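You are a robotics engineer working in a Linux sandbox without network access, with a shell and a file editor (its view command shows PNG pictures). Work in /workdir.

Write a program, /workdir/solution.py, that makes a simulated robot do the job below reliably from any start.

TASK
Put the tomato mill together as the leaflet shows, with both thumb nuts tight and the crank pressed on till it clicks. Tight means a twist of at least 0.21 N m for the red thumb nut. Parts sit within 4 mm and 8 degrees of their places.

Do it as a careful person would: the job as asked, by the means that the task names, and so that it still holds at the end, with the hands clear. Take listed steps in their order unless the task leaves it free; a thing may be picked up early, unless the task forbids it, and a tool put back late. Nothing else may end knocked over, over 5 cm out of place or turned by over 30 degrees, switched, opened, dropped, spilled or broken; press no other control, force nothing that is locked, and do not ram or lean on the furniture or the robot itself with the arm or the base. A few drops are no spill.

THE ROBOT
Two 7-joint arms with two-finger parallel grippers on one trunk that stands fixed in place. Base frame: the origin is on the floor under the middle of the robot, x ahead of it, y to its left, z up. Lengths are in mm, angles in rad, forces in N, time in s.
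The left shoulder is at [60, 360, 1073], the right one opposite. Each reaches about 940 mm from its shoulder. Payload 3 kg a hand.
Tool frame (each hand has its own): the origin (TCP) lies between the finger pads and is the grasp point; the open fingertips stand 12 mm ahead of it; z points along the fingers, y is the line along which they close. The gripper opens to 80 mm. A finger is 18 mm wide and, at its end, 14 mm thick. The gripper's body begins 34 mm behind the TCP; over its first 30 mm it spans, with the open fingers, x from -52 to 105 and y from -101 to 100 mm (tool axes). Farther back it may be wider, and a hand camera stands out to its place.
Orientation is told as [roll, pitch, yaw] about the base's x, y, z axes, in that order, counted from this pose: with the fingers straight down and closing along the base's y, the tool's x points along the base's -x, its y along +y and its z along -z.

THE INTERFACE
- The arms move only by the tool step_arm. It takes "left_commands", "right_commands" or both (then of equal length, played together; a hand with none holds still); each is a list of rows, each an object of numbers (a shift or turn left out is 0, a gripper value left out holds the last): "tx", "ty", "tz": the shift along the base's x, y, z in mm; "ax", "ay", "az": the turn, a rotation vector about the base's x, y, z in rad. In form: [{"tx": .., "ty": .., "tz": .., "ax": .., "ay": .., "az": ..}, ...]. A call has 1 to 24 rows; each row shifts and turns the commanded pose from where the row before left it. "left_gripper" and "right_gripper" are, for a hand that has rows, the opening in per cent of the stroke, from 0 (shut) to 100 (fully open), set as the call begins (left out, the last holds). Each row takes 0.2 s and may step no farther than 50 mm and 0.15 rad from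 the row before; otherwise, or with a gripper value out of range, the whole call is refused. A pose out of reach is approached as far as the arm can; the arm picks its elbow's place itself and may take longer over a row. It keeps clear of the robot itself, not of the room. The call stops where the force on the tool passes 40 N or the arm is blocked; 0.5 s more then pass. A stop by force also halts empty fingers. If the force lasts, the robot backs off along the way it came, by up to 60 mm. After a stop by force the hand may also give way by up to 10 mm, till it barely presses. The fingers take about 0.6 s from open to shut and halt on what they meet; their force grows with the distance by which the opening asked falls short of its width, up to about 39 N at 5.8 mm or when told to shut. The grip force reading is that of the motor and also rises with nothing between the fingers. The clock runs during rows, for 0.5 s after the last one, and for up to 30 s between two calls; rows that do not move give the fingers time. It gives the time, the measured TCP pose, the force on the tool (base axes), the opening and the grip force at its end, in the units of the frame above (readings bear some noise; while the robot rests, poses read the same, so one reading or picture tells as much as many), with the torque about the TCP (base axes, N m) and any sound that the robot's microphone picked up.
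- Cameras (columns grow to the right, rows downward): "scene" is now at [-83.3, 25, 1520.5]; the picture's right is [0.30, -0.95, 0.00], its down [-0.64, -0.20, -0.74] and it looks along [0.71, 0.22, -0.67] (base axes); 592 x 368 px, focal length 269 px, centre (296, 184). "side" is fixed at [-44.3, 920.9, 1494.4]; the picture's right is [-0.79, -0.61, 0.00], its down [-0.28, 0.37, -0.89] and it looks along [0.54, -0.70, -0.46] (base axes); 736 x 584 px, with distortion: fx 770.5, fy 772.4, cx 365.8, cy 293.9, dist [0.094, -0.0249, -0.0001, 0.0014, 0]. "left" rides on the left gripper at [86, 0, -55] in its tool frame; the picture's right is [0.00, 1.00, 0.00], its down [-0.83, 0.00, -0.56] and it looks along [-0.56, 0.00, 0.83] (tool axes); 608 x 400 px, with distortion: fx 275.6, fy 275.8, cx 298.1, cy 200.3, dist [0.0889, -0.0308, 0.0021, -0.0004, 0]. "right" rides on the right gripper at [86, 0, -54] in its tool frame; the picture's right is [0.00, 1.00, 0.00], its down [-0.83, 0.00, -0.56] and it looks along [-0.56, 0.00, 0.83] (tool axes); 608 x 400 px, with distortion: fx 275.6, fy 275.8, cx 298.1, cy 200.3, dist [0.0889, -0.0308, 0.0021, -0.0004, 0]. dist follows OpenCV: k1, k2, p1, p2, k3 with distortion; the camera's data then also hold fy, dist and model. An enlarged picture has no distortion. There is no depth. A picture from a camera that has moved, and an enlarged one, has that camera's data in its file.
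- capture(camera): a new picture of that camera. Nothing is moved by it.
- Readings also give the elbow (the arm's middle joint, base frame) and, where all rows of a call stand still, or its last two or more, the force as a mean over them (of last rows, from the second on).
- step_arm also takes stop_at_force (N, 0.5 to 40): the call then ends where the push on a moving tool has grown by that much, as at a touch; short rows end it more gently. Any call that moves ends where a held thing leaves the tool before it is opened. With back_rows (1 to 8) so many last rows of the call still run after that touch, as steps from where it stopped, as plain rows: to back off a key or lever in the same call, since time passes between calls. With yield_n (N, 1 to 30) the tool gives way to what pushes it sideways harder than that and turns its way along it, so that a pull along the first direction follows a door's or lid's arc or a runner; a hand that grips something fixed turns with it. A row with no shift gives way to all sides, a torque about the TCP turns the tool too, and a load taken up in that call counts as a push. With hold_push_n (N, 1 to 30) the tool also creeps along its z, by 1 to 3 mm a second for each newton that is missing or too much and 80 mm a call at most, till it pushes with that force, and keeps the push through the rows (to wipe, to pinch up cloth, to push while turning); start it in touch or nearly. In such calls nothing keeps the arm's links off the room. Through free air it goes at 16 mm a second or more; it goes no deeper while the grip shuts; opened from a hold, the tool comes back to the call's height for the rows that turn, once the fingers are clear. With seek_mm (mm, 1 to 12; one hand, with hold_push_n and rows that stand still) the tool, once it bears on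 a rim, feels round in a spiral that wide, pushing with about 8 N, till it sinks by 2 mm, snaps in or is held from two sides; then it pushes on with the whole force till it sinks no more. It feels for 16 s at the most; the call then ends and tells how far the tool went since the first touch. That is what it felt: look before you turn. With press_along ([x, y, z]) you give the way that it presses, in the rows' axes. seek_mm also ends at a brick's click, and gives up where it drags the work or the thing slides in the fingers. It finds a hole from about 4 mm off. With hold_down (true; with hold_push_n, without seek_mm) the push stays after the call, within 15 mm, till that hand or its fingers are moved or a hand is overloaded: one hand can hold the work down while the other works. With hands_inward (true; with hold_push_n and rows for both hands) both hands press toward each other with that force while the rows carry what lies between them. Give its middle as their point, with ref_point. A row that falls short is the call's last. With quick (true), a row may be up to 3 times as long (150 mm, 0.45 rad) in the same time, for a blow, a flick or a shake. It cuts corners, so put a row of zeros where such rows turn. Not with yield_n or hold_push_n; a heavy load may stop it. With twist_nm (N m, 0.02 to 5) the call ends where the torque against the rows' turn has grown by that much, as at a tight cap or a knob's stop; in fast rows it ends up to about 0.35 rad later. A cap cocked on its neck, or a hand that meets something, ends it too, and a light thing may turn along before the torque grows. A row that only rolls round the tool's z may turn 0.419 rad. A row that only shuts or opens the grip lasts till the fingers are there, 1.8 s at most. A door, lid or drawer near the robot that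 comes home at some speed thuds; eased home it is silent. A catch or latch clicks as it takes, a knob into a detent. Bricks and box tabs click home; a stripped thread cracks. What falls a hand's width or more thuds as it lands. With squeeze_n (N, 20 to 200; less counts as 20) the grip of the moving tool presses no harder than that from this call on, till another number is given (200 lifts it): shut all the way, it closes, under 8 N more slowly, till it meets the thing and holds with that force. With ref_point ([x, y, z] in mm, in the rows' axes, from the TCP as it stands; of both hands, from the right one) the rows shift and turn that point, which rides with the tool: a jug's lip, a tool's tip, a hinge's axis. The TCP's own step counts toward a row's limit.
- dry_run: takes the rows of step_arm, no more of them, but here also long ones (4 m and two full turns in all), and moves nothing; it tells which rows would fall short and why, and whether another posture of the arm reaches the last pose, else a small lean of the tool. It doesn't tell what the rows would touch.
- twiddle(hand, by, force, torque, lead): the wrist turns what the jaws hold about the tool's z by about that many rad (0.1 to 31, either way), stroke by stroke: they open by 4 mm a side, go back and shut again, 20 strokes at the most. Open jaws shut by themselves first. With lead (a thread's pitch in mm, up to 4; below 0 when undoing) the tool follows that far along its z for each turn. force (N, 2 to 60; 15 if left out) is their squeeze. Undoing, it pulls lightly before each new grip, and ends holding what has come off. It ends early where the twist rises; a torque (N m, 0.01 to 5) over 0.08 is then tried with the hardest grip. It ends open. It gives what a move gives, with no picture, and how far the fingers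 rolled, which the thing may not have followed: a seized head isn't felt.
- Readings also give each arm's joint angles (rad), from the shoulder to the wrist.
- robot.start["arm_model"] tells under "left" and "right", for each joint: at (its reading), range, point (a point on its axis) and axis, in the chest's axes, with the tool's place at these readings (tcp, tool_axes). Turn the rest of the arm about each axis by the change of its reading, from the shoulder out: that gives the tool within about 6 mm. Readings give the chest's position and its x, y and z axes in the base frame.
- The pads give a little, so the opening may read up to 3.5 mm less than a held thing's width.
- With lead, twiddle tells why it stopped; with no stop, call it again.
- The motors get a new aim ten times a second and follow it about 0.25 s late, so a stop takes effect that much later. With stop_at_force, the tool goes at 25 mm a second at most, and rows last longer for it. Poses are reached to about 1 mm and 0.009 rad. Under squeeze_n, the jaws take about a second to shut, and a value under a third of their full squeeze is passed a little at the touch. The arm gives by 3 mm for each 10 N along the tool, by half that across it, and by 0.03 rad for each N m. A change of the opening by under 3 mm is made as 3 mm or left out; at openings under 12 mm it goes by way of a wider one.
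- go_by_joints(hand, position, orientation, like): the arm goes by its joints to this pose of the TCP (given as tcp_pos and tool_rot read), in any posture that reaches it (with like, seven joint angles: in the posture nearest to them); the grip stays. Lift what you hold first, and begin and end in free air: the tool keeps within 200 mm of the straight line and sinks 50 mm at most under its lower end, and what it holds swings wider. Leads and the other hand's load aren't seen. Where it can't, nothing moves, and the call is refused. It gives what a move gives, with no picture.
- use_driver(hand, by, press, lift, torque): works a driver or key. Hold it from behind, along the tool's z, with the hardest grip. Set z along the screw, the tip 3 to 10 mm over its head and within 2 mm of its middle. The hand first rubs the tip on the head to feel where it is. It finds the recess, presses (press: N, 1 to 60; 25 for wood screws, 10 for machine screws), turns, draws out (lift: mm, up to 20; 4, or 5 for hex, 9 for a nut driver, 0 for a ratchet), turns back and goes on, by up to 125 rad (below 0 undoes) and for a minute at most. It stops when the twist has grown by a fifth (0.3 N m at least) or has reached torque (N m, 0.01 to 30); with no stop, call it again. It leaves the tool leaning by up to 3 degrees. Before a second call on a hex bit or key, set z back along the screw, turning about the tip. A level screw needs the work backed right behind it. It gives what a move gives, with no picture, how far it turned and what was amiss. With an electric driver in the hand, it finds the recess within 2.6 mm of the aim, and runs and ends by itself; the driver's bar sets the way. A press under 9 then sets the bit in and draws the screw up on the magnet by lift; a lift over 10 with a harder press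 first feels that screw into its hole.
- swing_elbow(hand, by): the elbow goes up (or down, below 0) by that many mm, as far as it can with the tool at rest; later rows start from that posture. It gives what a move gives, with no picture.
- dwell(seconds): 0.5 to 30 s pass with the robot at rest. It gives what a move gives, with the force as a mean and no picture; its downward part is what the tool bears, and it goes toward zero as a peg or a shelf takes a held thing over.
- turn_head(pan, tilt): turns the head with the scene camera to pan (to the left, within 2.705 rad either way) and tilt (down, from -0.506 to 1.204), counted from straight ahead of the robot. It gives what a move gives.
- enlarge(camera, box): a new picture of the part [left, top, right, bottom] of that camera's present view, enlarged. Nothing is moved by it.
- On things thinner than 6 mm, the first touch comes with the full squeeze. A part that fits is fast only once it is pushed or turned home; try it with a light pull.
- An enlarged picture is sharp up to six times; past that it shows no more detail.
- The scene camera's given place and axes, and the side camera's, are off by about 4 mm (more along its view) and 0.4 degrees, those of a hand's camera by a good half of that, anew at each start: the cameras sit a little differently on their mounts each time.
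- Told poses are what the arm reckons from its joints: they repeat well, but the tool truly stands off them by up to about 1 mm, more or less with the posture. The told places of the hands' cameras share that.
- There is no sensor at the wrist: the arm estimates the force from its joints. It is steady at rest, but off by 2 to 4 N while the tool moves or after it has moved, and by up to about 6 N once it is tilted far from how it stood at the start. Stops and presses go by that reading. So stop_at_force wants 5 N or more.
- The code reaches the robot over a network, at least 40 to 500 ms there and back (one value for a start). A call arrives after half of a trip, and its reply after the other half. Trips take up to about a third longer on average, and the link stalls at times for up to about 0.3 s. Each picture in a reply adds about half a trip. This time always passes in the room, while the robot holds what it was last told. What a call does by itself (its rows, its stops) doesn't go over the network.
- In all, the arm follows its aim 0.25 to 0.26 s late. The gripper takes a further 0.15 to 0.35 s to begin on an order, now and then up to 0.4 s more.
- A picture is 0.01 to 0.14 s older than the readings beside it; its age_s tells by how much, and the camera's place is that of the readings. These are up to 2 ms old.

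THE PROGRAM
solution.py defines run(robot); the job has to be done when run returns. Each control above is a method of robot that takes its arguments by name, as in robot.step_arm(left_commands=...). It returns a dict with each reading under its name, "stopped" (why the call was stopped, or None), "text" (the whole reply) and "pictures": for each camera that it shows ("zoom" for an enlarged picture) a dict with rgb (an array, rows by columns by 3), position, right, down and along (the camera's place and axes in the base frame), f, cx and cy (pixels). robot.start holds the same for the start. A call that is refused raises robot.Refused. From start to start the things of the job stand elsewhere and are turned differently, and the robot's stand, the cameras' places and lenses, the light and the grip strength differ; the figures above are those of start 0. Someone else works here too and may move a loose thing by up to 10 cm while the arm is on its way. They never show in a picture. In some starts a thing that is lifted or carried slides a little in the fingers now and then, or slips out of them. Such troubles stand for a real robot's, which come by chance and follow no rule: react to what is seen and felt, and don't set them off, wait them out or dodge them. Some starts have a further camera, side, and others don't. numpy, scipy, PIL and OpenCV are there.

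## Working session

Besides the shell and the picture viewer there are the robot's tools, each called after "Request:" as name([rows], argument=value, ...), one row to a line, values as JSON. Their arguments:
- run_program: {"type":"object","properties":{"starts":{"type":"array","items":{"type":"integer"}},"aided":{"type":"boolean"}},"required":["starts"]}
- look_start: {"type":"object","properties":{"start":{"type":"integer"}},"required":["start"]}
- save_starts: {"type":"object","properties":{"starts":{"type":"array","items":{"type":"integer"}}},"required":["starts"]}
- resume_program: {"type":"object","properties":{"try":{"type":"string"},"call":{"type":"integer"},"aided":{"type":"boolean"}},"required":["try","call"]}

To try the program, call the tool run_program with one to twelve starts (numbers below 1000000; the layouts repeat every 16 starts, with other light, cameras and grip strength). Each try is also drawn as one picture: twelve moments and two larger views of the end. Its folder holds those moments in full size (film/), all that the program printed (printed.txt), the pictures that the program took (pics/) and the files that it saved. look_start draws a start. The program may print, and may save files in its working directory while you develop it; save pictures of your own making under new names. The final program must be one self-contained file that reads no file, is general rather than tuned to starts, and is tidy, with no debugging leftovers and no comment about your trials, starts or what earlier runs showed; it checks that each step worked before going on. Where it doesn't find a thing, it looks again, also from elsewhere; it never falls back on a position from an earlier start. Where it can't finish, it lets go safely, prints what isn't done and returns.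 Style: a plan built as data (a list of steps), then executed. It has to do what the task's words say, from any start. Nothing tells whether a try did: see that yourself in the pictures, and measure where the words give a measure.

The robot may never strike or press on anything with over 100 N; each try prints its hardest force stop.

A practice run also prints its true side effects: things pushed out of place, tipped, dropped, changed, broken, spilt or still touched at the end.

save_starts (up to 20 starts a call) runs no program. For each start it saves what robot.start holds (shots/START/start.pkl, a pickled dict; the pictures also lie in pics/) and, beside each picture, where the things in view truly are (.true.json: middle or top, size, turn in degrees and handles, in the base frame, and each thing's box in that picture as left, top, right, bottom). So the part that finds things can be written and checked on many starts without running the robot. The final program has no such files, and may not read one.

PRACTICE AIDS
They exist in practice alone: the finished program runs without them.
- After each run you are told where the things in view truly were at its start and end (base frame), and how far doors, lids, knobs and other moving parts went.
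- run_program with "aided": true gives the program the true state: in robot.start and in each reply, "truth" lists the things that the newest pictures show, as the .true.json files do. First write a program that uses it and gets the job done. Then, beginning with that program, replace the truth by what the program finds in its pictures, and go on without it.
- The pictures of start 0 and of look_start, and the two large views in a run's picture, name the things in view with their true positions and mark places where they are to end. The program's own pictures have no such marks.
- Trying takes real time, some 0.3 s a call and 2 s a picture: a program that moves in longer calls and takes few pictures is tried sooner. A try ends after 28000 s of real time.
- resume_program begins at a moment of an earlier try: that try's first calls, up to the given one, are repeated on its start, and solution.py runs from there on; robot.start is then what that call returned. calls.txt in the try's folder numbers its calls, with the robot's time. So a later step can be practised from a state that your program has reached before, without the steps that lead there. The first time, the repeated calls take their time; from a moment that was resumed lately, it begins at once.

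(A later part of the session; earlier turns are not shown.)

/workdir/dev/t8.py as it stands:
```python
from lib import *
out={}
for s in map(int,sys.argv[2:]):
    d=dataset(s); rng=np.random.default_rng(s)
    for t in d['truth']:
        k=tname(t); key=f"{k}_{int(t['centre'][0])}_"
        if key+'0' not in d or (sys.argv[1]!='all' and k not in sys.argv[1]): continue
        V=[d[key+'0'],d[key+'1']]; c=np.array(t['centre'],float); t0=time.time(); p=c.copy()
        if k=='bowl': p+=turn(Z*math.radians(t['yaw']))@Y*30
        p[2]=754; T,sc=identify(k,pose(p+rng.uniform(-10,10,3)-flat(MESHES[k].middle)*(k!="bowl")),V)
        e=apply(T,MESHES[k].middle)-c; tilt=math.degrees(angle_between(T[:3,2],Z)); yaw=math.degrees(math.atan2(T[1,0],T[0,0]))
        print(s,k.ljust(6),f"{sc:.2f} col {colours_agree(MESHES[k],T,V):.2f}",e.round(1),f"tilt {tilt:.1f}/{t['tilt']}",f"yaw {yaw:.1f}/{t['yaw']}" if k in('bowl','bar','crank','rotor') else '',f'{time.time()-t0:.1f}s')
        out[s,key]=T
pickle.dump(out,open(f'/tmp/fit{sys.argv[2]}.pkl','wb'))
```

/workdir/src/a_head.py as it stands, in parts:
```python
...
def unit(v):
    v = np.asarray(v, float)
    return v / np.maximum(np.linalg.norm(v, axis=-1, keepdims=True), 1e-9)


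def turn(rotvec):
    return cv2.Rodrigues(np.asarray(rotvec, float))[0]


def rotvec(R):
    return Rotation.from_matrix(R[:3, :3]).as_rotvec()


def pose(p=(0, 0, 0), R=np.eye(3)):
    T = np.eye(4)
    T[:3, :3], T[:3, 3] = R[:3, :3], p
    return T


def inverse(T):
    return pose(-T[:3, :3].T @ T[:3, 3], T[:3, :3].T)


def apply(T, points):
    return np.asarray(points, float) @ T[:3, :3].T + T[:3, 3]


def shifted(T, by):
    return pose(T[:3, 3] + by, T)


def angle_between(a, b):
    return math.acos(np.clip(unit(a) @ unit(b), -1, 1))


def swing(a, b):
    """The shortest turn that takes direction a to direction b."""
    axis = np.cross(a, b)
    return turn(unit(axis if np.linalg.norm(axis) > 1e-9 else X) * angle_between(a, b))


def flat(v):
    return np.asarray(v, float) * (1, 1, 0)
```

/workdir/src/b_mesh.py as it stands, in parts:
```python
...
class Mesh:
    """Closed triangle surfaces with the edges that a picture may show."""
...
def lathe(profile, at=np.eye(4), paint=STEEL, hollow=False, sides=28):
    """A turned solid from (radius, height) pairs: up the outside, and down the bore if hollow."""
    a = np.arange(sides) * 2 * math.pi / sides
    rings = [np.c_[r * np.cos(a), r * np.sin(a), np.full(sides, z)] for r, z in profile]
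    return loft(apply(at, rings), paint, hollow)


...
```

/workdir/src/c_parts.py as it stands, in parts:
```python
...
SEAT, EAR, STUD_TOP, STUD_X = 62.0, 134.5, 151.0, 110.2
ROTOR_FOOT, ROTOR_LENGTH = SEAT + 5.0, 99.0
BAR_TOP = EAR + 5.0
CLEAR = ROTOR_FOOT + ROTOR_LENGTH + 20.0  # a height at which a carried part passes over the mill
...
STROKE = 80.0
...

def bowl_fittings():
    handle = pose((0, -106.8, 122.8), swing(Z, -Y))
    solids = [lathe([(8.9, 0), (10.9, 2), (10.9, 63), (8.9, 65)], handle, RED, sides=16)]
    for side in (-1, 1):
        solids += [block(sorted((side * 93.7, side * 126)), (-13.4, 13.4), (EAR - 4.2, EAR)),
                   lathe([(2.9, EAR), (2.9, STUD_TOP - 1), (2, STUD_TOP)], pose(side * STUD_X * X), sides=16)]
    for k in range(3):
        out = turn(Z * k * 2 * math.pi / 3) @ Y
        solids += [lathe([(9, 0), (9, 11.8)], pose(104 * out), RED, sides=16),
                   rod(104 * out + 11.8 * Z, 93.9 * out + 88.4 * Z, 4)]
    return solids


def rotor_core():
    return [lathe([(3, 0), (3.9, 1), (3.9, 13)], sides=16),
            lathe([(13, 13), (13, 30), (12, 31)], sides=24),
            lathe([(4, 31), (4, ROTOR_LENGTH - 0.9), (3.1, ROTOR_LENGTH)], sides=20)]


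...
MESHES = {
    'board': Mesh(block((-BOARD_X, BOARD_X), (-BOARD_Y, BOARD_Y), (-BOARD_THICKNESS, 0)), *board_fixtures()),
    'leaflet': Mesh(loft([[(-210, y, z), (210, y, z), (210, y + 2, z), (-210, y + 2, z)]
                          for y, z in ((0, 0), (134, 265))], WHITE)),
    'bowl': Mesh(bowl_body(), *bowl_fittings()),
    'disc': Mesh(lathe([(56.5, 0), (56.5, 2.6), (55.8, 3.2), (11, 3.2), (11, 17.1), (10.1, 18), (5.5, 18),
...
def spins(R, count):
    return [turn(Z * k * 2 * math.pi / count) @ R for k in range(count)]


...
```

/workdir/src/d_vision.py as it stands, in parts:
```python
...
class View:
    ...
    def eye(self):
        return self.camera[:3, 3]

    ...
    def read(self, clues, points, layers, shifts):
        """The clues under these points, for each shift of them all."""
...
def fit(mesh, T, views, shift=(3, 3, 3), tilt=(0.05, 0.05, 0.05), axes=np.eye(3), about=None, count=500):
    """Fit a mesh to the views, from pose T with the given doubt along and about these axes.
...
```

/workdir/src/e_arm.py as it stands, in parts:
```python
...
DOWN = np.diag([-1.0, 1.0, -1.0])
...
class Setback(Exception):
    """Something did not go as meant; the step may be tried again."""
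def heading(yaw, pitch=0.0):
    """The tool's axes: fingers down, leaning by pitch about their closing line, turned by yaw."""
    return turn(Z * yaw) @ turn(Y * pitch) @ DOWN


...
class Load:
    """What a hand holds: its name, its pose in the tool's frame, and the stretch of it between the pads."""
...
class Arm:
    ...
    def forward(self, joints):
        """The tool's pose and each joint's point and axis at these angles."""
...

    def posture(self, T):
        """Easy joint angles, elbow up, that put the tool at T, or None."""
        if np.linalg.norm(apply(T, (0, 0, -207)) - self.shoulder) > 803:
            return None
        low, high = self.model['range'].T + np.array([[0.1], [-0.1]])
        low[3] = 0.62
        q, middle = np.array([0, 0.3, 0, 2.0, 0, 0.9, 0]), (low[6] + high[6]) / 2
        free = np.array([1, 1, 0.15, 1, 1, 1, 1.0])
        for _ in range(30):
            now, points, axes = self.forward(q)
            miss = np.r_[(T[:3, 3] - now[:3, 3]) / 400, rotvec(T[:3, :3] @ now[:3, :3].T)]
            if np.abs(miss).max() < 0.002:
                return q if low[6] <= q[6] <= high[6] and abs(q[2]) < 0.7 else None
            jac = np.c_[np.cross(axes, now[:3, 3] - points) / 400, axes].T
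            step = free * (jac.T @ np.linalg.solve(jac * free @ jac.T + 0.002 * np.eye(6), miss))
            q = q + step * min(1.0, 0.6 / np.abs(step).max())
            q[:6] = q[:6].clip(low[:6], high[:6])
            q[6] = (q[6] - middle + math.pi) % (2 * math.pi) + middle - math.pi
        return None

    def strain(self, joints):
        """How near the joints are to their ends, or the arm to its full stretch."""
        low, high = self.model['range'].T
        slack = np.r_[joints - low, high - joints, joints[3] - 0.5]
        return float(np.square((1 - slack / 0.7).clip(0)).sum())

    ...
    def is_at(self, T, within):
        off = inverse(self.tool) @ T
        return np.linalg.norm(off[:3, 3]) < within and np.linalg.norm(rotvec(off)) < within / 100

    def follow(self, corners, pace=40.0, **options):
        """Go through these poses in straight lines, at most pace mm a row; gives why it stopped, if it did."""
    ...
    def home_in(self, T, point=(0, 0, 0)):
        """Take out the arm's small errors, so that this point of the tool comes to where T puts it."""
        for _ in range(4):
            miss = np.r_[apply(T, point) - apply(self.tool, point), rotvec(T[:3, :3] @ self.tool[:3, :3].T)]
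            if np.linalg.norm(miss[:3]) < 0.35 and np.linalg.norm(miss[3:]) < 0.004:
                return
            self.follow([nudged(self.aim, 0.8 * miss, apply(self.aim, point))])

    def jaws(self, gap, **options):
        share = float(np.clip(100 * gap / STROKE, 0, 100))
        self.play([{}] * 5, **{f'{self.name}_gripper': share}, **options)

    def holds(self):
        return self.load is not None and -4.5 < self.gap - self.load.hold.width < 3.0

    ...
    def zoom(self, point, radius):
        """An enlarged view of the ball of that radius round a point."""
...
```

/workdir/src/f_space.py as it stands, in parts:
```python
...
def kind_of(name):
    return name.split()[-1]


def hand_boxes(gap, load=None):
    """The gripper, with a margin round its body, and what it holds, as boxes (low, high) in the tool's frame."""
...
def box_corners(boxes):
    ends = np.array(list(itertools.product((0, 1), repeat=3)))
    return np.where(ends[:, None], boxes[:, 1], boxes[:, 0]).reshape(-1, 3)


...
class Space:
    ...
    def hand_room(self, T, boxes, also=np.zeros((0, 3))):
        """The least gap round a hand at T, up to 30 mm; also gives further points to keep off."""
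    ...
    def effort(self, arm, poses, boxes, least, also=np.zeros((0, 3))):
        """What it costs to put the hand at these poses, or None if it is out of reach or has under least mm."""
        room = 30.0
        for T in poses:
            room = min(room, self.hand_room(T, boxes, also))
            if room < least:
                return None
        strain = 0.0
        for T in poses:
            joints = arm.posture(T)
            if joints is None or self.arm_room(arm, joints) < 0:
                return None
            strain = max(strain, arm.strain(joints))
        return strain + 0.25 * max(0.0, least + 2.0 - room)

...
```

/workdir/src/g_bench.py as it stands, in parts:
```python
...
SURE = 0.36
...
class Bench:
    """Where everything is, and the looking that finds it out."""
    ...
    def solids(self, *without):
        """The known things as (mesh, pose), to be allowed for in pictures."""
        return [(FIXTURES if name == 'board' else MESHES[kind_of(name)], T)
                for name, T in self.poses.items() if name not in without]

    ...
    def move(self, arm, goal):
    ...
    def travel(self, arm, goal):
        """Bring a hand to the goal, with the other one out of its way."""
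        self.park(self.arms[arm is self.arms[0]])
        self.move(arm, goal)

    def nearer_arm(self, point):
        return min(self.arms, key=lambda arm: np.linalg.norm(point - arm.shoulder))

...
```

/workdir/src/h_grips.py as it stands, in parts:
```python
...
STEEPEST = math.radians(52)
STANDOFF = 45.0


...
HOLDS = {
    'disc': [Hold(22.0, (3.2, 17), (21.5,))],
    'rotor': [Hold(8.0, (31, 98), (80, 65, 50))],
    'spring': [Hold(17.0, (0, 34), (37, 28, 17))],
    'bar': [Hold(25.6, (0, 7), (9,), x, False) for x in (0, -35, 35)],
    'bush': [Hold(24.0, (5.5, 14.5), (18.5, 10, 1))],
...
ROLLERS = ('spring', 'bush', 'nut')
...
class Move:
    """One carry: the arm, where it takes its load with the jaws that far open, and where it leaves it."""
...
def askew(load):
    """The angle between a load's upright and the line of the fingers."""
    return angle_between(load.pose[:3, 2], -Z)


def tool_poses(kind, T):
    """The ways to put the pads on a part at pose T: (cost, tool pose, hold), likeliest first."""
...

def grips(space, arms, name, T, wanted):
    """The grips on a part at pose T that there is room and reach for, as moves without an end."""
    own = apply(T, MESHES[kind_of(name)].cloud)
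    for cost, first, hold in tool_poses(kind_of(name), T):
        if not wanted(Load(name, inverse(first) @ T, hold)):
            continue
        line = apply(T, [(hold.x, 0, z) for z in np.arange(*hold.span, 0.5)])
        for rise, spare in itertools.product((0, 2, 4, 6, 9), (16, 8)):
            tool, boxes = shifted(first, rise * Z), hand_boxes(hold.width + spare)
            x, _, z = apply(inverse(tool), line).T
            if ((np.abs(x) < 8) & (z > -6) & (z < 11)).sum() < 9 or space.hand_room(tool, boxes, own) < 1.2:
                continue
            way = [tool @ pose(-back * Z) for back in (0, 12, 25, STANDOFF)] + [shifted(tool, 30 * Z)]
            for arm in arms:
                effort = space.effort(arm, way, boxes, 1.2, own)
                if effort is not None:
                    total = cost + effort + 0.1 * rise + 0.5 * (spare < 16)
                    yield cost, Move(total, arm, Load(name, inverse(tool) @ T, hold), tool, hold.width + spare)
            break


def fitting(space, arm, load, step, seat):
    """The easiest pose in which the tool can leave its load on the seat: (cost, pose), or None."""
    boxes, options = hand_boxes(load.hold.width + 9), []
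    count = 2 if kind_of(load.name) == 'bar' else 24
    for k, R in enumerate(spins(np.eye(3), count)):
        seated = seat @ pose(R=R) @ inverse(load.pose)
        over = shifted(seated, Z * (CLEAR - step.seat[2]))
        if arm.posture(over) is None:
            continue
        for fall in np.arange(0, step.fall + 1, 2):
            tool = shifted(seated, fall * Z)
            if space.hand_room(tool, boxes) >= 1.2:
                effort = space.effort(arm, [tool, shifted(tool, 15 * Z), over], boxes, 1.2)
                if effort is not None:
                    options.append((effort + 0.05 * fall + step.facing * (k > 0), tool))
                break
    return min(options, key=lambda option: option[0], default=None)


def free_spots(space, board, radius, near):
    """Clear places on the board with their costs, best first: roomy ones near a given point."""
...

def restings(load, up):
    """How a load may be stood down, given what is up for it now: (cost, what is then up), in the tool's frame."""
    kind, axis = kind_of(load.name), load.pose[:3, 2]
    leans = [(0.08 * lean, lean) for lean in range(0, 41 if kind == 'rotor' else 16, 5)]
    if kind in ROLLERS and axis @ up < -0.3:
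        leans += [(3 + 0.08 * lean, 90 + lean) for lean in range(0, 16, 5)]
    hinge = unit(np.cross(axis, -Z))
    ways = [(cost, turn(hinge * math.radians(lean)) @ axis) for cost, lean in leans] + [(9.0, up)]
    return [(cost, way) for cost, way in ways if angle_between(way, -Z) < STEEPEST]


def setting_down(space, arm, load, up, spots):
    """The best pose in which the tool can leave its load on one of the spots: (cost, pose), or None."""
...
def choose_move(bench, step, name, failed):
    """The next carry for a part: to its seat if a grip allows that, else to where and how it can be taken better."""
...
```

```bash
cd /workdir && cat > src/i_job.py <<'E'
# ---------------------------------------------------------------- handling

TOUCH = 6.0


@dataclass
class Mark:
    """A feature of the mill that a part goes onto: whose it is, its shape, and its top in that thing's frame."""
    owner: str
    mesh: Mesh
    top: tuple


HUB = Mark('disc', Mesh(lathe([(11, 3.2), (11, 17.1), (10.1, 18), (5.5, 18), (4.6, 17.1), (4.6, 0)], hollow=True)),
           (0, 0, 18))
SHAFT = Mark('rotor', Mesh(rotor_core()[2]), (0, 0, ROTOR_LENGTH))
STUDS = [Mark('bowl', Mesh(stud(side)), (side * STUD_X, 0, STUD_TOP)) for side in (-1, 1)]


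class Job(Bench):
    """The handling of the parts."""

    def sight_marks(self, arm, marks, facing):
        """Where the tops of these marks are for this arm, seen from just above with the hand facing two ways."""
        space, boxes, tops = self.space(), hand_boxes(STROKE), []
        for mark in marks:
            T, views = self.poses[mark.owner], []
            top, yaw = apply(T, mark.top), math.atan2(-facing[1, 0], -facing[0, 0])
            for sides in ((1.5, -1.5, 0.8, -0.8), (0.0, 0.4, -0.4)):
                for rise, side in itertools.product((32, 55, 80), sides):
                    over = pose(top + rise * Z, heading(yaw + side))
                    if space.effort(arm, [over], boxes, 14.0) is not None:
                        self.travel(arm, over)
                        views.append(arm.zoom(top - 8 * Z, 22))
                        views[-1].hidden_by = views[-1].hand + self.solids(mark.owner)
                        break
            seen, sure = fit(mark.mesh, T, views, (1.5, 1.5, 1.5), (0.003,) * 3, about=mark.top)
            if sure < SURE:
                raise Setback(f'the {mark.owner} is not where it was')
            tops.append(apply(seen, mark.top))
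        return tops

    def confirm(self, arm, name, within):
        """Check with one view that a thing has stayed where it was; gives the shift that the view suggests."""
        mesh, T = MESHES[kind_of(name)], self.poses[name]
        view = arm.zoom(apply(T, mesh.middle), mesh.radius + 10)
        view.hidden_by = view.hand + self.solids(name)
        seen, sure = fit(mesh, T, [view], (1.5, 1.5, 0.3), (0.3 / mesh.radius,) * 3)
        shift = apply(seen, mesh.middle) - apply(T, mesh.middle)
        if sure < SURE or np.linalg.norm(shift) > within:
            raise Setback(f'the {name} has moved')
        return shift

    def take(self, move):
        arm, name = move.arm, move.load.name
        arm.jaws(move.opening)
        self.travel(arm, move.pick @ pose(-STANDOFF * Z))
        shift = self.confirm(arm, name, 4.0)
        goal, T = shifted(move.pick, shift), shifted(self.poses[name], shift)
        if not arm.follow([goal @ pose(-20 * Z)], stop_at_force=TOUCH + 2):
            arm.home_in(goal @ pose(-20 * Z))
            arm.advance(goal[:3, 3] - arm.tool[:3, 3], 2.5)
        if not arm.is_at(goal, 4.0):
            raise Setback(f'the fingers met something on their way to the {name}')
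        arm.jaws(0)
        arm.load = clamped(replace(move.load, pose=inverse(arm.tool) @ T))
        if not arm.holds():
            arm.load = None
            raise Setback(f'the fingers did not get the {name}')
        del self.poses[name]
        self.overview = None
        arm.follow([shifted(arm.aim, 30 * Z)], 8.0)
        self.check_load(arm)

    def sight_load(self, arm):
        """Find how the load sits between the pads."""
        load = arm.load
        mesh, pinch = MESHES[kind_of(load.name)], inverse(load.pose)[:3, 3]
        view = arm.zoom(apply(arm.tool @ load.pose, mesh.middle), min(mesh.radius, 70) + 8)
        view.hidden_by = view.hand[:1]
        tries = [fit(mesh, view.tool @ load.pose, [view], (slip, 0.3, slip), (0.01, slip / 40, 0.01), view.tool, pinch)
                 for slip in (1.0, 5.0)]
        T, sure = max(tries, key=lambda t: t[1] + 0.05 * (t is tries[0]))
        if sure < SURE:
            raise Setback(f'the {load.name} does not sit well in the hand')
        load.pose = inverse(view.tool) @ T

    def let_go(self, arm):
        """Open the jaws and draw the hand back."""
        if arm.load:
            self.poses[arm.load.name] = arm.tool @ arm.load.pose
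        gap, arm.load = arm.gap, None
        arm.jaws(gap + 11)
        arm.follow([arm.aim @ pose(-STANDOFF * Z)], 12.0)

    def set_down(self, arm, leave):
        self.travel(arm, shifted(leave, 30 * Z))
        arm.advance(leave[:3, 3] - arm.tool[:3, 3], 2.5)
        self.let_go(arm)

    def carry_over(self, step, move, tops):
        """Bring the load over its seat. Gives the part's pose once seated, and the point where it enters."""
        arm, bowl = move.arm, self.poses['bowl']
        seated = move.leave @ move.load.pose
        seat, entry = step.aim(bowl, step.seat, tops, seated)
        self.travel(arm, shifted(move.leave, Z * (bowl[2, 3] + CLEAR - seated[2, 3])))
        self.sight_load(arm)
        if askew(arm.load) > step.askew + 0.06:
            raise Setback(f'the {arm.load.name} has turned in the hand')
        self.confirm(arm, 'bowl', 4.0)
        return seat, entry
E
python3 - <<'E'
def sub(f,a,b,n=1):
    s=open(f).read(); assert a in s,(f,a); open(f,'w').write(s.replace(a,b) if n==0 else s.replace(a,b,n))
sub('src/c_parts.py','''def bowl_fittings():''','''def stud(side):
    return lathe([(2.9, EAR), (2.9, STUD_TOP - 1), (2, STUD_TOP)], pose(side * STUD_X * X), sides=16)


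def bowl_fittings():''')
sub('src/c_parts.py','''(EAR - 4.2, EAR)),
                   lathe([(2.9, EAR), (2.9, STUD_TOP - 1), (2, STUD_TOP)], pose(side * STUD_X * X), sides=16)]''','''(EAR - 4.2, EAR)), stud(side)]''')
E
cat > dev/t10.py <<'E'
from lib import *
@dataclass
class Step:
    name:str; seat:tuple; askew:float=0.0; fall:float=0.0; facing:float=0.0
STEPS=[Step('disc',(0,0,SEAT),0,26),Step('rotor',(0,0,ROTOR_FOOT),0.96,0,1.0),Step('spring',(0,0,98),0.52,8),Step('bar',(0,0,EAR)),Step('bush',(0,0,EAR),0.35),
 Step('first nut',(-STUD_X,0,BAR_TOP)),Step('second nut',(STUD_X,0,BAR_TOP)),Step('crank',(0,0,151),0,0,2.0)]
fits={**load('/tmp/fit0'),**load('/tmp/fit8')}
class R: pass
def bench_for(s):
    r=R(); r.start=load(f'/workdir/shots/{s}/start'); b=Bench(r)
    for (ss,key),T in fits.items():
        if ss==s:
            k=key.split('_')[0]
            if k=='nut': k='second nut' if 'first nut' in b.poses else 'first nut'
            b.poses[k]=T
    bar=b.poses['bar']; yaw=math.atan2(bar[1,0],bar[0,0]); yaw=yaw if yaw<0 else yaw-math.pi
    B=pose(bar[:3,3],turn(Z*yaw))@pose((-300,-100,0)); B[2,3]=754; b.poses['board']=B
    b.poses['leaflet']=B@pose((230,260,-14))
    return b
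def desc(T): return f"{T[:3,3].round(0)} lean {math.degrees(angle_between(T[:3,2],-Z)):.0f}{'u' if T[2,0]>0.05 else 'd' if T[2,0]<-0.05 else ''} yaw {math.degrees(math.atan2(-T[1,0],-T[0,0])):.0f}"
if __name__=='__main__':
  for s in map(int,sys.argv[1:]):
    b=bench_for(s); print('== start',s)
    for st in STEPS:
        for k in range(4):
            t=time.time()
            try: m=choose_move(b,st,st.name,[])
            except Setback as e: print('  FAIL',st.name,e,time.time()-t); break
            T=m.leave@m.load.pose
            print(f"  {st.name[-6:]:6} {m.arm.name[0]} c{m.cost:.1f} ask {math.degrees(askew(m.load)):.0f} {desc(m.pick)} -> {'FIT' if m.fits else 'relay t%.0f'%math.degrees(angle_between(T[:3,2],Z))} {desc(m.leave)} {time.time()-t:.1f}s")
            if m.fits:
                b.poses[st.name]=pose(apply(b.poses['bowl'],st.seat),T); break
            tl=angle_between(T[:3,2],Z); mesh=MESHES[kind_of(st.name)]
            if tl<0.4 and st.name!='rotor': T=pose(T[:3,3],swing(T[:3,2],Z)@T[:3,:3])
            elif 1.4<tl<1.9 and kind_of(st.name) in ROLLERS: T=pose(T[:3,3],swing(T[:3,2],flat(T[:3,2]))@T[:3,:3])
            b.poses[st.name]=shifted(T,Z*(754-apply(T,mesh.verts)[:,2].min()))
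E
cd dev && python3 t10.py 0 4
```

```text
== start 0
  disc   l c1.4 ask 0 [609. 223. 776.] lean 2 yaw -135 -> FIT [721.  -2. 859.] lean 1 yaw -120 1.1sTraceback (most recent call last):
  File "/workdir/dev/t10.py", line 27, in <module>
    try: m=choose_move(b,st,st.name,[])
           ~~~~~~~~~~~^^^^^^^^^^^^^^^^^
  File "/workdir/src/h_grips.py", line 164, in choose_move
    T, space, seat = bench.poses[name], bench.space(name), bench.poses['bowl'] @ pose(step.seat)
                     ~~~~~~~~~~~^^^^^^
KeyError: 'rotor'
```

```bash
cd /workdir/dev && (python3 t8.py all 0 1 2 3 4 5 6 7 > /tmp/o0.txt & python3 t8.py all 8 9 10 11 12 13 14 15 > /tmp/o8.txt; wait); cp /tmp/fit0.pkl /tmp/fit8.pkl ../data/; sed -i "s#/tmp/fit#/workdir/data/fit#g" t10.py; grep -E "bowl|rotor" /tmp/o0.txt /tmp/o8.txt | cut -c13-100; cat /tmp/o0.txt /tmp/o8.txt | wc -l
```

```text
0 bowl   0.66 col 1.00 [-0.2 -1.2  2.5] tilt 0.7/0 yaw -89.9/-90.0 2.2s
0 rotor  0.68 col 1.00 [-0.6  0.1  2.1] tilt 36.8/37 yaw 167.6/167.0 2.5s
1 bowl   0.77 col 1.00 [-0.7 -0.1  1.1] tilt 0.2/0 yaw -90.0/-90.0 2.3s
1 rotor  0.72 col 1.00 [-0.3  0.4  0.6] tilt 25.1/25 yaw 99.9/99.0 2.5s
2 bowl   0.75 col 1.00 [-0.6 -1.6  2. ] tilt 0.2/0 yaw -90.2/-90.0 1.6s
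2 rotor  0.73 col 1.00 [-0.1 -1.   2.3] tilt 9.6/10 yaw 2.0/2.0 2.2s
3 bowl   0.71 col 1.00 [ 0.1 -0.7  3. ] tilt 0.4/0 yaw -90.1/-90.0 1.5s
3 rotor  0.71 col 1.00 [-0.1  0.3  4. ] tilt 27.2/27 yaw -158.6/-160.0 2.1s
4 bowl   0.76 col 0.98 [-0.2  0.5  1.6] tilt 0.1/0 yaw -90.1/-90.0 1.8s
4 rotor  0.75 col 1.00 [0.2 0.5 1.7] tilt 23.3/23 yaw 5.1/5.0 2.4s
5 bowl   0.81 col 1.00 [ 0.4  0.7 -0.6] tilt 5.3/5 yaw 176.8/177.0 2.0s
5 rotor  0.79 col 1.00 [ 1.  -0.2 -0.5] tilt 23.1/23 yaw 160.4/160.0 3.0s
6 bowl   0.77 col 1.00 [-0.3  0.6  1.9] tilt 0.2/0 yaw -89.9/-90.0 2.0s
6 rotor  0.64 col 1.00 [0.3 0.4 3. ] tilt 0.5/0 yaw 43.0/42.0 3.0s
7 bowl   0.68 col 1.00 [-1.4 -1.8  2.7] tilt 0.4/0 yaw -90.9/-91.0 1.8s
7 rotor  0.68 col 1.00 [-0.3  0.3  4.4] tilt 41.8/41 yaw 110.3/110.0 2.5s
8 bowl   0.76 col 1.00 [-0.8 -1.2  1.5] tilt 0.5/0 yaw -89.9/-90.0 2.0s
8 rotor  0.63 col 1.00 [-1.1 -0.6  1.5] tilt 30.7/31 yaw 75.7/76.0 2.5s
9 bowl   0.73 col 0.98 [ 0.4 -0.5  2.6] tilt 0.1/0 yaw 175.2/175.0 2.2s
9 rotor  0.86 col 1.00 [-0.7  0.2  3.2] tilt 16.0/16 yaw -22.9/-23.0 2.4s
10 bowl   0.75 col 1.00 [-0.8 -0.4  2.4] tilt 0.3/0 yaw -88.4/-88.0 1.8s
10 rotor  0.75 col 1.00 [-0.5  0.7  3.3] tilt 25.3/25 yaw -124.2/-125.0 2.4s
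11 bowl   0.64 col 1.00 [-0.7 -1.4  4.7] tilt 0.8/0 yaw -91.7/-91.0 2.3s
11 rotor  0.61 col 1.00 [ 0.4 -1.1  5. ] tilt 24.3/23 yaw 85.5/85.0 2.4s
12 bowl   0.66 col 1.00 [-0.4 -1.5  3. ] tilt 0.7/0 yaw -90.5/-90.0 2.4s
12 rotor  0.69 col 1.00 [-1.6 -0.7  2.8] tilt 25.1/25 yaw -107.9/-108.0 2.5s
13 bowl   0.79 col 1.00 [-1.  -0.8  2.7] tilt 0.3/0 yaw -89.9/-90.0 1.8s
13 rotor  0.73 col 1.00 [ 0.8 -0.   3.1] tilt 34.1/34 yaw -161.2/-162.0 2.9s
14 bowl   0.65 col 1.00 [-0.4 -1.6  3.7] tilt 0.3/0 yaw -89.1/-89.0 2.2s
14 rotor  0.75 col 1.00 [-1.1  1.4  4.2] tilt 20.6/21 yaw -43.7/-44.0 3.1s
15 bowl   0.77 col 1.00 [-0.5  0.3  0.6] tilt 0.6/0 yaw 92.2/92.0 2.2s
15 rotor  0.65 col 1.00 [-0.6 -0.   1. ] tilt 25.0/25 yaw 49.2/49.0 2.4s
144
```

```bash
cd /workdir/dev && python3 - <<'E'
s=open('t10.py').read()
s=s.replace("            b.poses[k]=T\n","""            low=apply(T,MESHES[kind_of(k)].verts)[:,2].min(); sup=762 if k=='bar' else 740 if low<748 else 754
            b.poses[k]=shifted(T,Z*(sup-low))
""")
open('t10.py','w').write(s)
E
(python3 t10.py 0 4 > /tmp/o0.txt 2>&1 & python3 t10.py 13 12 > /tmp/o8.txt 2>&1; wait); cat /tmp/o0.txt /tmp/o8.txt
```

```text
Still running in the background as job /tmp/bash_jobs.1000/2a0bff00498a (pid 2606).
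```

```bash
cat /tmp/o0.txt /tmp/o8.txt; ps aux | grep t10 | head; kill -- -$(cat /tmp/bash_jobs.1000/2a0bff00498a/pid)
```

```text
agent     2634  0.0  0.0   4320  2676 ?        S    02:28   0:00 grep t10
```

```bash
cd /workdir/dev && timeout 100 python3 -u t10.py 0
```

```text
== start 0
  disc   l c1.4 ask 0 [609. 223. 778.] lean 2 yaw -135 -> FIT [721.  -2. 859.] lean 1 yaw -120 1.1s
  rotor  l c2.9 ask 40 [869. 283. 820.] lean 10u yaw -163 -> FIT [722.  -3. 902.] lean 39u yaw -176 16.6s
  spring l c0.6 ask 0 [843. 356. 791.] lean 0 yaw -120 -> FIT [722.  -3. 892.] lean 1 yaw -169 2.7s
  bar    r c0.0 ask 0 [ 788. -301.  771.] lean 0 yaw 90 -> FIT [722.  -3. 899.] lean 1 yaw 90 0.1s
  bush   l c0.0 ask 0 [675. 396. 773.] lean 0 yaw -75 -> FIT [722.  -3. 908.] lean 1 yaw -95 0.9s
```

```bash
cd /workdir && python3 - <<'E'
def sub(f,a,b,n=1):
    s=open(f).read(); assert a in s,(f,a); open(f,'w').write(s.replace(a,b) if n==0 else s.replace(a,b,n))
sub('src/a_head.py','''    return Rotation.from_matrix(R[:3, :3]).as_rotvec()
''','''    skew = np.array([R[2, 1] - R[1, 2], R[0, 2] - R[2, 0], R[1, 0] - R[0, 1]]) / 2
    sine, cosine = math.sqrt(skew @ skew), (R[0, 0] + R[1, 1] + R[2, 2] - 1) / 2
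    if cosine < -0.99:
        return Rotation.from_matrix(R[:3, :3]).as_rotvec()
    return skew * (math.atan2(sine, cosine) / sine if sine > 1e-9 else 1.0)
''')
s=open('src/e_arm.py').read()
a=s.index('    def posture(self, T):'); b=s.index('    def strain(')
s=s[:a]+'''    def posture(self, T):
        """Easy joint angles, elbow up, that put the tool at T, or None."""
        wrist = apply(T, (0, 0, -207))
        if np.linalg.norm(wrist - self.shoulder) > 803:
            return None
        low, high = self.model['range'].T + np.array([[0.1], [-0.1]])
        low[3] = 0.62
        middle, free = (low[6] + high[6]) / 2, np.array([1, 1, 0.15, 1, 1, 1, 1.0])
        q, worst = np.array([0, 0.3, 0, 2.0, 0, 0.9, 0]), math.inf
        for count in range(30):
            now, points, axes = self.forward(q)
            miss = np.concatenate([(T[:3, 3] - now[:3, 3]) / 400, rotvec(T[:3, :3] @ now[:3, :3].T)])
            before, worst = worst, np.abs(miss).max()
            if worst < 0.002:
                return q if low[6] <= q[6] <= high[6] and abs(q[2]) < 0.7 else None
            if count > 8 and worst > 0.97 * before:
                break
            jac = np.vstack([np.cross(axes, now[:3, 3] - points).T / 400, axes.T])
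            step = free * (jac.T @ np.linalg.solve(jac * free @ jac.T + 0.002 * np.eye(6), miss))
            q = q + step * min(1.0, 0.6 / np.abs(step).max())
            q[:6] = q[:6].clip(low[:6], high[:6])
            q[6] = (q[6] - middle + math.pi) % (2 * math.pi) + middle - math.pi
        return None

'''+s[b:]
open('src/e_arm.py','w').write(s)
sub('src/f_space.py','''        strain = 0.0
        for T in poses:
''','''        strain = 0.0
        for T in poses[:1] + poses[1:][-1:]:
''')
s=open('src/h_grips.py').read()
a=s.index('def grips('); b=s.index('def fitting(')
s=s[:a]+'''def roomy_grip(space, T, own, tool, hold):
    """The tool's pose, raised as far as it must be, and the opening with which the hand gets round a part, or None."""
    line = apply(T, [(hold.x, 0, z) for z in np.arange(*hold.span, 0.5)])
    for rise in (0, 2, 4, 6, 9):
        raised = shifted(tool, rise * Z)
        x, _, z = apply(inverse(raised), line).T
        if ((np.abs(x) < 8) & (z > -6) & (z < 11)).sum() > 8:
            for spare in (16, 8):
                if space.hand_room(raised, hand_boxes(hold.width + spare), own) >= SNUG:
                    return 0.1 * rise + (16 - spare) / 16, raised, hold.width + spare
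    return None


def best_move(space, arms, name, T, wanted, ending, failed):
    """The cheapest carry that starts with a wanted grip on a part at pose T and has an ending, or None."""
    own, endings, moves = apply(T, MESHES[kind_of(name)].cloud), {}, []
    for floor, first, hold in tool_poses(kind_of(name), T):
        if len(moves) > 40 or any(move.cost < floor for move in moves):
            break
        grip = wanted(Load(name, inverse(first) @ T, hold)) and roomy_grip(space, T, own, first, hold)
        if not grip:
            continue
        price, tool, opening = grip
        load, boxes = Load(name, inverse(tool) @ T, hold), hand_boxes(opening)
        way = [tool @ pose(-back * Z) for back in (0, 12, 25, STANDOFF)]
        for arm in arms:
            tried = any(arm is old.arm and np.allclose(tool, old.pick, atol=(0.4, 0.4, 0.4, 6)) for old in failed)
            effort = None if arm.posture(tool) is None else space.effort(arm, way, boxes, SNUG, own)
            if effort is None:
                continue
            spin = load.pose[:3, 0] * (name == 'rotor')
            key = arm.name, *np.r_[load.pose[:3, 2:].flat, spin, tool[2, :3]].round(1)
            if key not in endings:
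                endings[key] = ending(arm, load, tool[2, :3])
            if endings[key]:
                cost, leave = endings[key]
                moves.append(Move(floor + price + effort + 1.5 * tried + cost, arm, load, tool, opening, leave))
    return min(moves, key=lambda move: move.cost, default=None)


'''+s[b:]
a=s.index('def restings(')
s=s[:a]+'''def setting_down(space, arm, load, ups, spots):
    """The best pose in which the tool can leave its load on one of the spots: (cost, pose), or None.

    ups are the directions in the tool's frame that may then point up, best first."""
    mesh, boxes = MESHES[kind_of(load.name)], hand_boxes(load.hold.width + 12)
    for rank, up in enumerate(ups):
        lowest = (apply(load.pose, mesh.verts) @ up).min()
        fall = max(0.3, lowest - (box_corners(boxes) @ up).min() + SNUG + 0.2)
        if fall > 3.0 + 0.5 * rank or angle_between(up, -Z) > STEEPEST:
            continue
        for price, spot in spots[:6]:
            options = []
            for R in spins(swing(DOWN @ up, Z) @ DOWN, 12):
                tool = pose(spot - flat(R @ apply(load.pose, mesh.middle)) + (fall - lowest) * Z, R)
                effort = space.effort(arm, [tool, shifted(tool, 30 * Z), tool @ pose(-STANDOFF * Z)], boxes, SNUG)
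                if effort is not None:
                    options.append((0.4 * rank + 0.3 * fall + price + effort, tool))
            if options:
                return min(options, key=lambda option: option[0])
    return None


def choose_move(bench, step, name, failed):
    """The next carry for a part: to its seat if a grip allows that, else to where and how it can be taken better."""
    T, space, seat = bench.poses[name], bench.space(name), bench.poses['bowl'] @ pose(step.seat)
    kind, hold = kind_of(name), HOLDS[kind_of(name)][0]
    move = best_move(space, bench.arms, name, T,
                     lambda load: askew(load) < step.askew + 0.01 and (load.hold.x == 0 or kind == 'bar'),
                     lambda arm, load, up: fitting(space, arm, load, step, seat), failed)
    if move:
        return replace(move, fits=True)
    square = Load(name, inverse(pose(hold.heights[0] * Z, DOWN)), hold)
    able = [arm for arm in bench.arms if fitting(space, arm, square, step, seat)] or [bench.nearer_arm(seat[:3, 3])]
    spots = {}
    for arm in bench.arms:
        between = (arm.shoulder + (arm if arm in able else able[0]).shoulder) / 2
        spots[arm] = free_spots(space, bench.poses['board'], MESHES[kind].radius, between * (1, 0.7, 1) + 420 * X)
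    upright = np.radians(range(0, 41 if kind == 'rotor' else 16, 5))
    for leans in [upright] + [upright + math.pi / 2] * int(kind in ROLLERS and T[2, 2] < -0.3) + [None]:
        def ending(arm, load, up):
            axis = load.pose[:3, 2]
            ups = [up] if leans is None else [turn(unit(np.cross(axis, -Z)) * lean) @ axis for lean in leans]
            return setting_down(space, arm, load, ups, spots[arm])

        move = best_move(space, bench.arms, name, T,
                         lambda load: leans is None or askew(load) < leans[-1] + STEEPEST, ending, failed)
        if move:
            return move
    raise Setback(f'no hand can get at the {name}')


'''
s=s.replace("STANDOFF = 45.0\n","STANDOFF, SNUG = 45.0, 1.2  # how far back the hand starts its way in, and the least gap round it\n")
s=s.replace(">= 1.2:",">= SNUG:").replace("boxes, 1.2)","boxes, SNUG)")
open('src/h_grips.py','w').write(s)
E
cd dev; (timeout 200 python3 -u t10.py 0 4 > /tmp/o0.txt 2>&1 & timeout 200 python3 -u t10.py 13 12 > /tmp/o8.txt 2>&1; wait); cat /tmp/o0.txt /tmp/o8.txt
```

```text
== start 0
  disc   l c1.4 ask 0 [609. 223. 778.] lean 2 yaw -135 -> FIT [721.  -2. 859.] lean 1 yaw -120 0.9s
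  rotor  l c2.9 ask 40 [869. 283. 820.] lean 10u yaw -163 -> FIT [722.  -3. 902.] lean 39u yaw -176 10.9s
  spring l c0.6 ask 0 [843. 356. 791.] lean 0 yaw -120 -> FIT [722.  -3. 892.] lean 1 yaw -169 1.3s
  bar    r c0.0 ask 0 [ 788. -301.  771.] lean 0 yaw 90 -> FIT [722.  -3. 899.] lean 1 yaw 90 0.0s
  bush   l c0.0 ask 0 [675. 396. 773.] lean 0 yaw -75 -> FIT [722.  -3. 908.] lean 1 yaw -95 0.6s
  st nut r c1.3 ask 0 [ 667. -287.  770.] lean 0 yaw 120 -> relay t0 [587. 201. 770.] lean 0 yaw -30 1.9s
  st nut l c0.0 ask 0 [587. 201. 770.] lean 0 yaw -60 -> FIT [722. 107. 911.] lean 1 yaw 1 0.3s
  nd nut r c2.4 ask 5 [ 683. -175.  770.] lean 5d yaw 90 -> relay t0 [ 589. -129.  770.] lean 5d yaw 0 5.3s
  nd nut r c0.0 ask 0 [ 589. -129.  770.] lean 0 yaw -180 -> FIT [ 722. -113.  909.] lean 1 yaw 23 0.3s
  crank  r c5.0 ask 40 [ 609. -232.  769.] lean 44u yaw 4 -> relay t5 [ 607. -338.  789.] lean 35d yaw 150 1.1s
  crank  r c0.3 ask 0 [ 641. -284.  768.] lean 0 yaw 59 -> FIT [722.  -3. 920.] lean 1 yaw 90 0.4s
== start 4
  disc   l c1.3 ask 0 [546. 300. 776.] lean 0 yaw -165 -> FIT [730.  30. 858.] lean 0 yaw 31 0.9s
  rotor  l c0.3 ask 0 [813. 235. 829.] lean 23u yaw -99 -> FIT [730.  30. 901.] lean 0 yaw 165 0.3s
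  spring l c0.4 ask 0 [791. 424. 791.] lean 0 yaw -150 -> FIT [730.  30. 891.] lean 0 yaw 169 1.2s
  bar    r c0.1 ask 0 [ 794. -269.  771.] lean 0 yaw 90 -> FIT [730.  30. 898.] lean 0 yaw 90 0.0s
  bush   l c0.0 ask 0 [822. 363. 773.] lean 0 yaw 15 -> FIT [730.  30. 907.] lean 0 yaw -86 0.5s
  st nut l c0.0 ask 0 [ 577. -188.  770.] lean 0 yaw -0 -> FIT [731. 141. 909.] lean 0 yaw -59 0.7s
  nd nut l c6.3 ask 65 [ 509. -151.  757.] lean 25d yaw -0 -> relay t15 [595. 234. 773.] lean 50u yaw 30 1.7s
  nd nut l c1.4 ask 0 [597. 235. 770.] lean 0 yaw 30 -> relay t0 [595. 234. 770.] lean 0 yaw -0 1.8s
  nd nut l c1.4 ask 0 [595. 234. 770.] lean 0 yaw 45 -> relay t0 [595. 234. 770.] lean 0 yaw -0 1.7s
  nd nut l c1.4 ask 0 [595. 234. 770.] lean 0 yaw -30 -> relay t0 [595. 234. 770.] lean 0 yaw -0 1.5s
  crank  r c4.6 ask 35 [ 548. -313.  769.] lean 49u yaw 157 -> relay t0 [ 613. -305.  789.] lean 35d yaw 150 1.3s
  crank  r c0.4 ask 0 [ 645. -250.  768.] lean 0 yaw 58 -> FIT [730.  30. 919.] lean 0 yaw 90 0.3s
== start 13
  disc   r c1.3 ask 0 [399. 282. 776.] lean 0 yaw 15 -> FIT [579. -21. 858.] lean 0 yaw 151 1.6s
  rotor  l c0.7 ask 10 [727. 344. 822.] lean 24d yaw -157 -> FIT [580. -21. 901.] lean 10u yaw -86 0.9s
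  spring l c0.4 ask 0 [585. 389. 791.] lean 0 yaw -0 -> FIT [580. -21. 891.] lean 0 yaw 166 1.2s
  bar    r c0.0 ask 0 [ 645. -320.  771.] lean 0 yaw 90 -> FIT [580. -21. 898.] lean 0 yaw 90 0.0s
  bush   l c10.1 ask 155 [343. 165. 756.] lean 26d yaw -75 -> relay t105 [483. 216. 773.] lean 50u yaw 0 4.0s
  bush   l c5.0 ask 45 [463. 216. 770.] lean 45u yaw 180 -> relay t15 [475. 216. 775.] lean 30d yaw 180 1.6s
  bush   r c0.0 ask 0 [476. 216. 772.] lean 0 yaw -180 -> FIT [580. -21. 907.] lean 0 yaw 89 0.6s
  st nut r c0.0 ask 0 [ 573. -210.  770.] lean 0 yaw 75 -> FIT [580.  90. 909.] lean 0 yaw -16 0.4s
  nd nut l c0.0 ask 0 [ 387. -199.  770.] lean 0 yaw 165 -> FIT [ 580. -131.  910.] lean 0 yaw 153 0.6s
  crank  r c5.8 ask 35 [ 475. -402.  776.] lean 48u yaw -126 -> relay t0 [ 463. -296.  790.] lean 35d yaw 150 1.0s
  crank  r c0.4 ask 0 [ 503. -247.  768.] lean 0 yaw 42 -> FIT [580. -20. 919.] lean 0 yaw 90 0.6s
== start 12
  disc   l c2.0 ask 0 [394. 410. 776.] lean 0 yaw -75 -> FIT [530.  28. 859.] lean 1 yaw -121 0.9s
  rotor  r c0.3 ask 0 [381. 278. 828.] lean 25u yaw 164 -> FIT [531.  28. 902.] lean 1 yaw -178 0.3s
  spring l c0.4 ask 0 [528. 433. 791.] lean 0 yaw 45 -> FIT [531.  28. 892.] lean 1 yaw -74 1.1s
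  bar    r c0.0 ask 0 [ 596. -270.  771.] lean 0 yaw 90 -> FIT [531.  28. 899.] lean 1 yaw 89 0.0s
  bush   l c0.0 ask 0 [586. 199. 773.] lean 0 yaw -120 -> FIT [531.  28. 908.] lean 1 yaw -87 0.4s
  st nut r c1.6 ask 0 [321. -81. 757.] lean 31u yaw 176 -> FIT [532. 138. 911.] lean 1 yaw -29 1.4s
  nd nut r c0.1 ask 0 [ 505. -334.  770.] lean 0 yaw 165 -> FIT [530. -82. 910.] lean 1 yaw 73 0.5s
  crank  r c4.0 ask 35 [ 336. -265.  770.] lean 47u yaw 94 -> relay t0 [ 415. -305.  789.] lean 35d yaw 150 3.1s
  crank  l c0.3 ask 0 [ 447. -251.  768.] lean 0 yaw -122 -> FIT [531.  28. 920.] lean 1 yaw -91 0.5s
```

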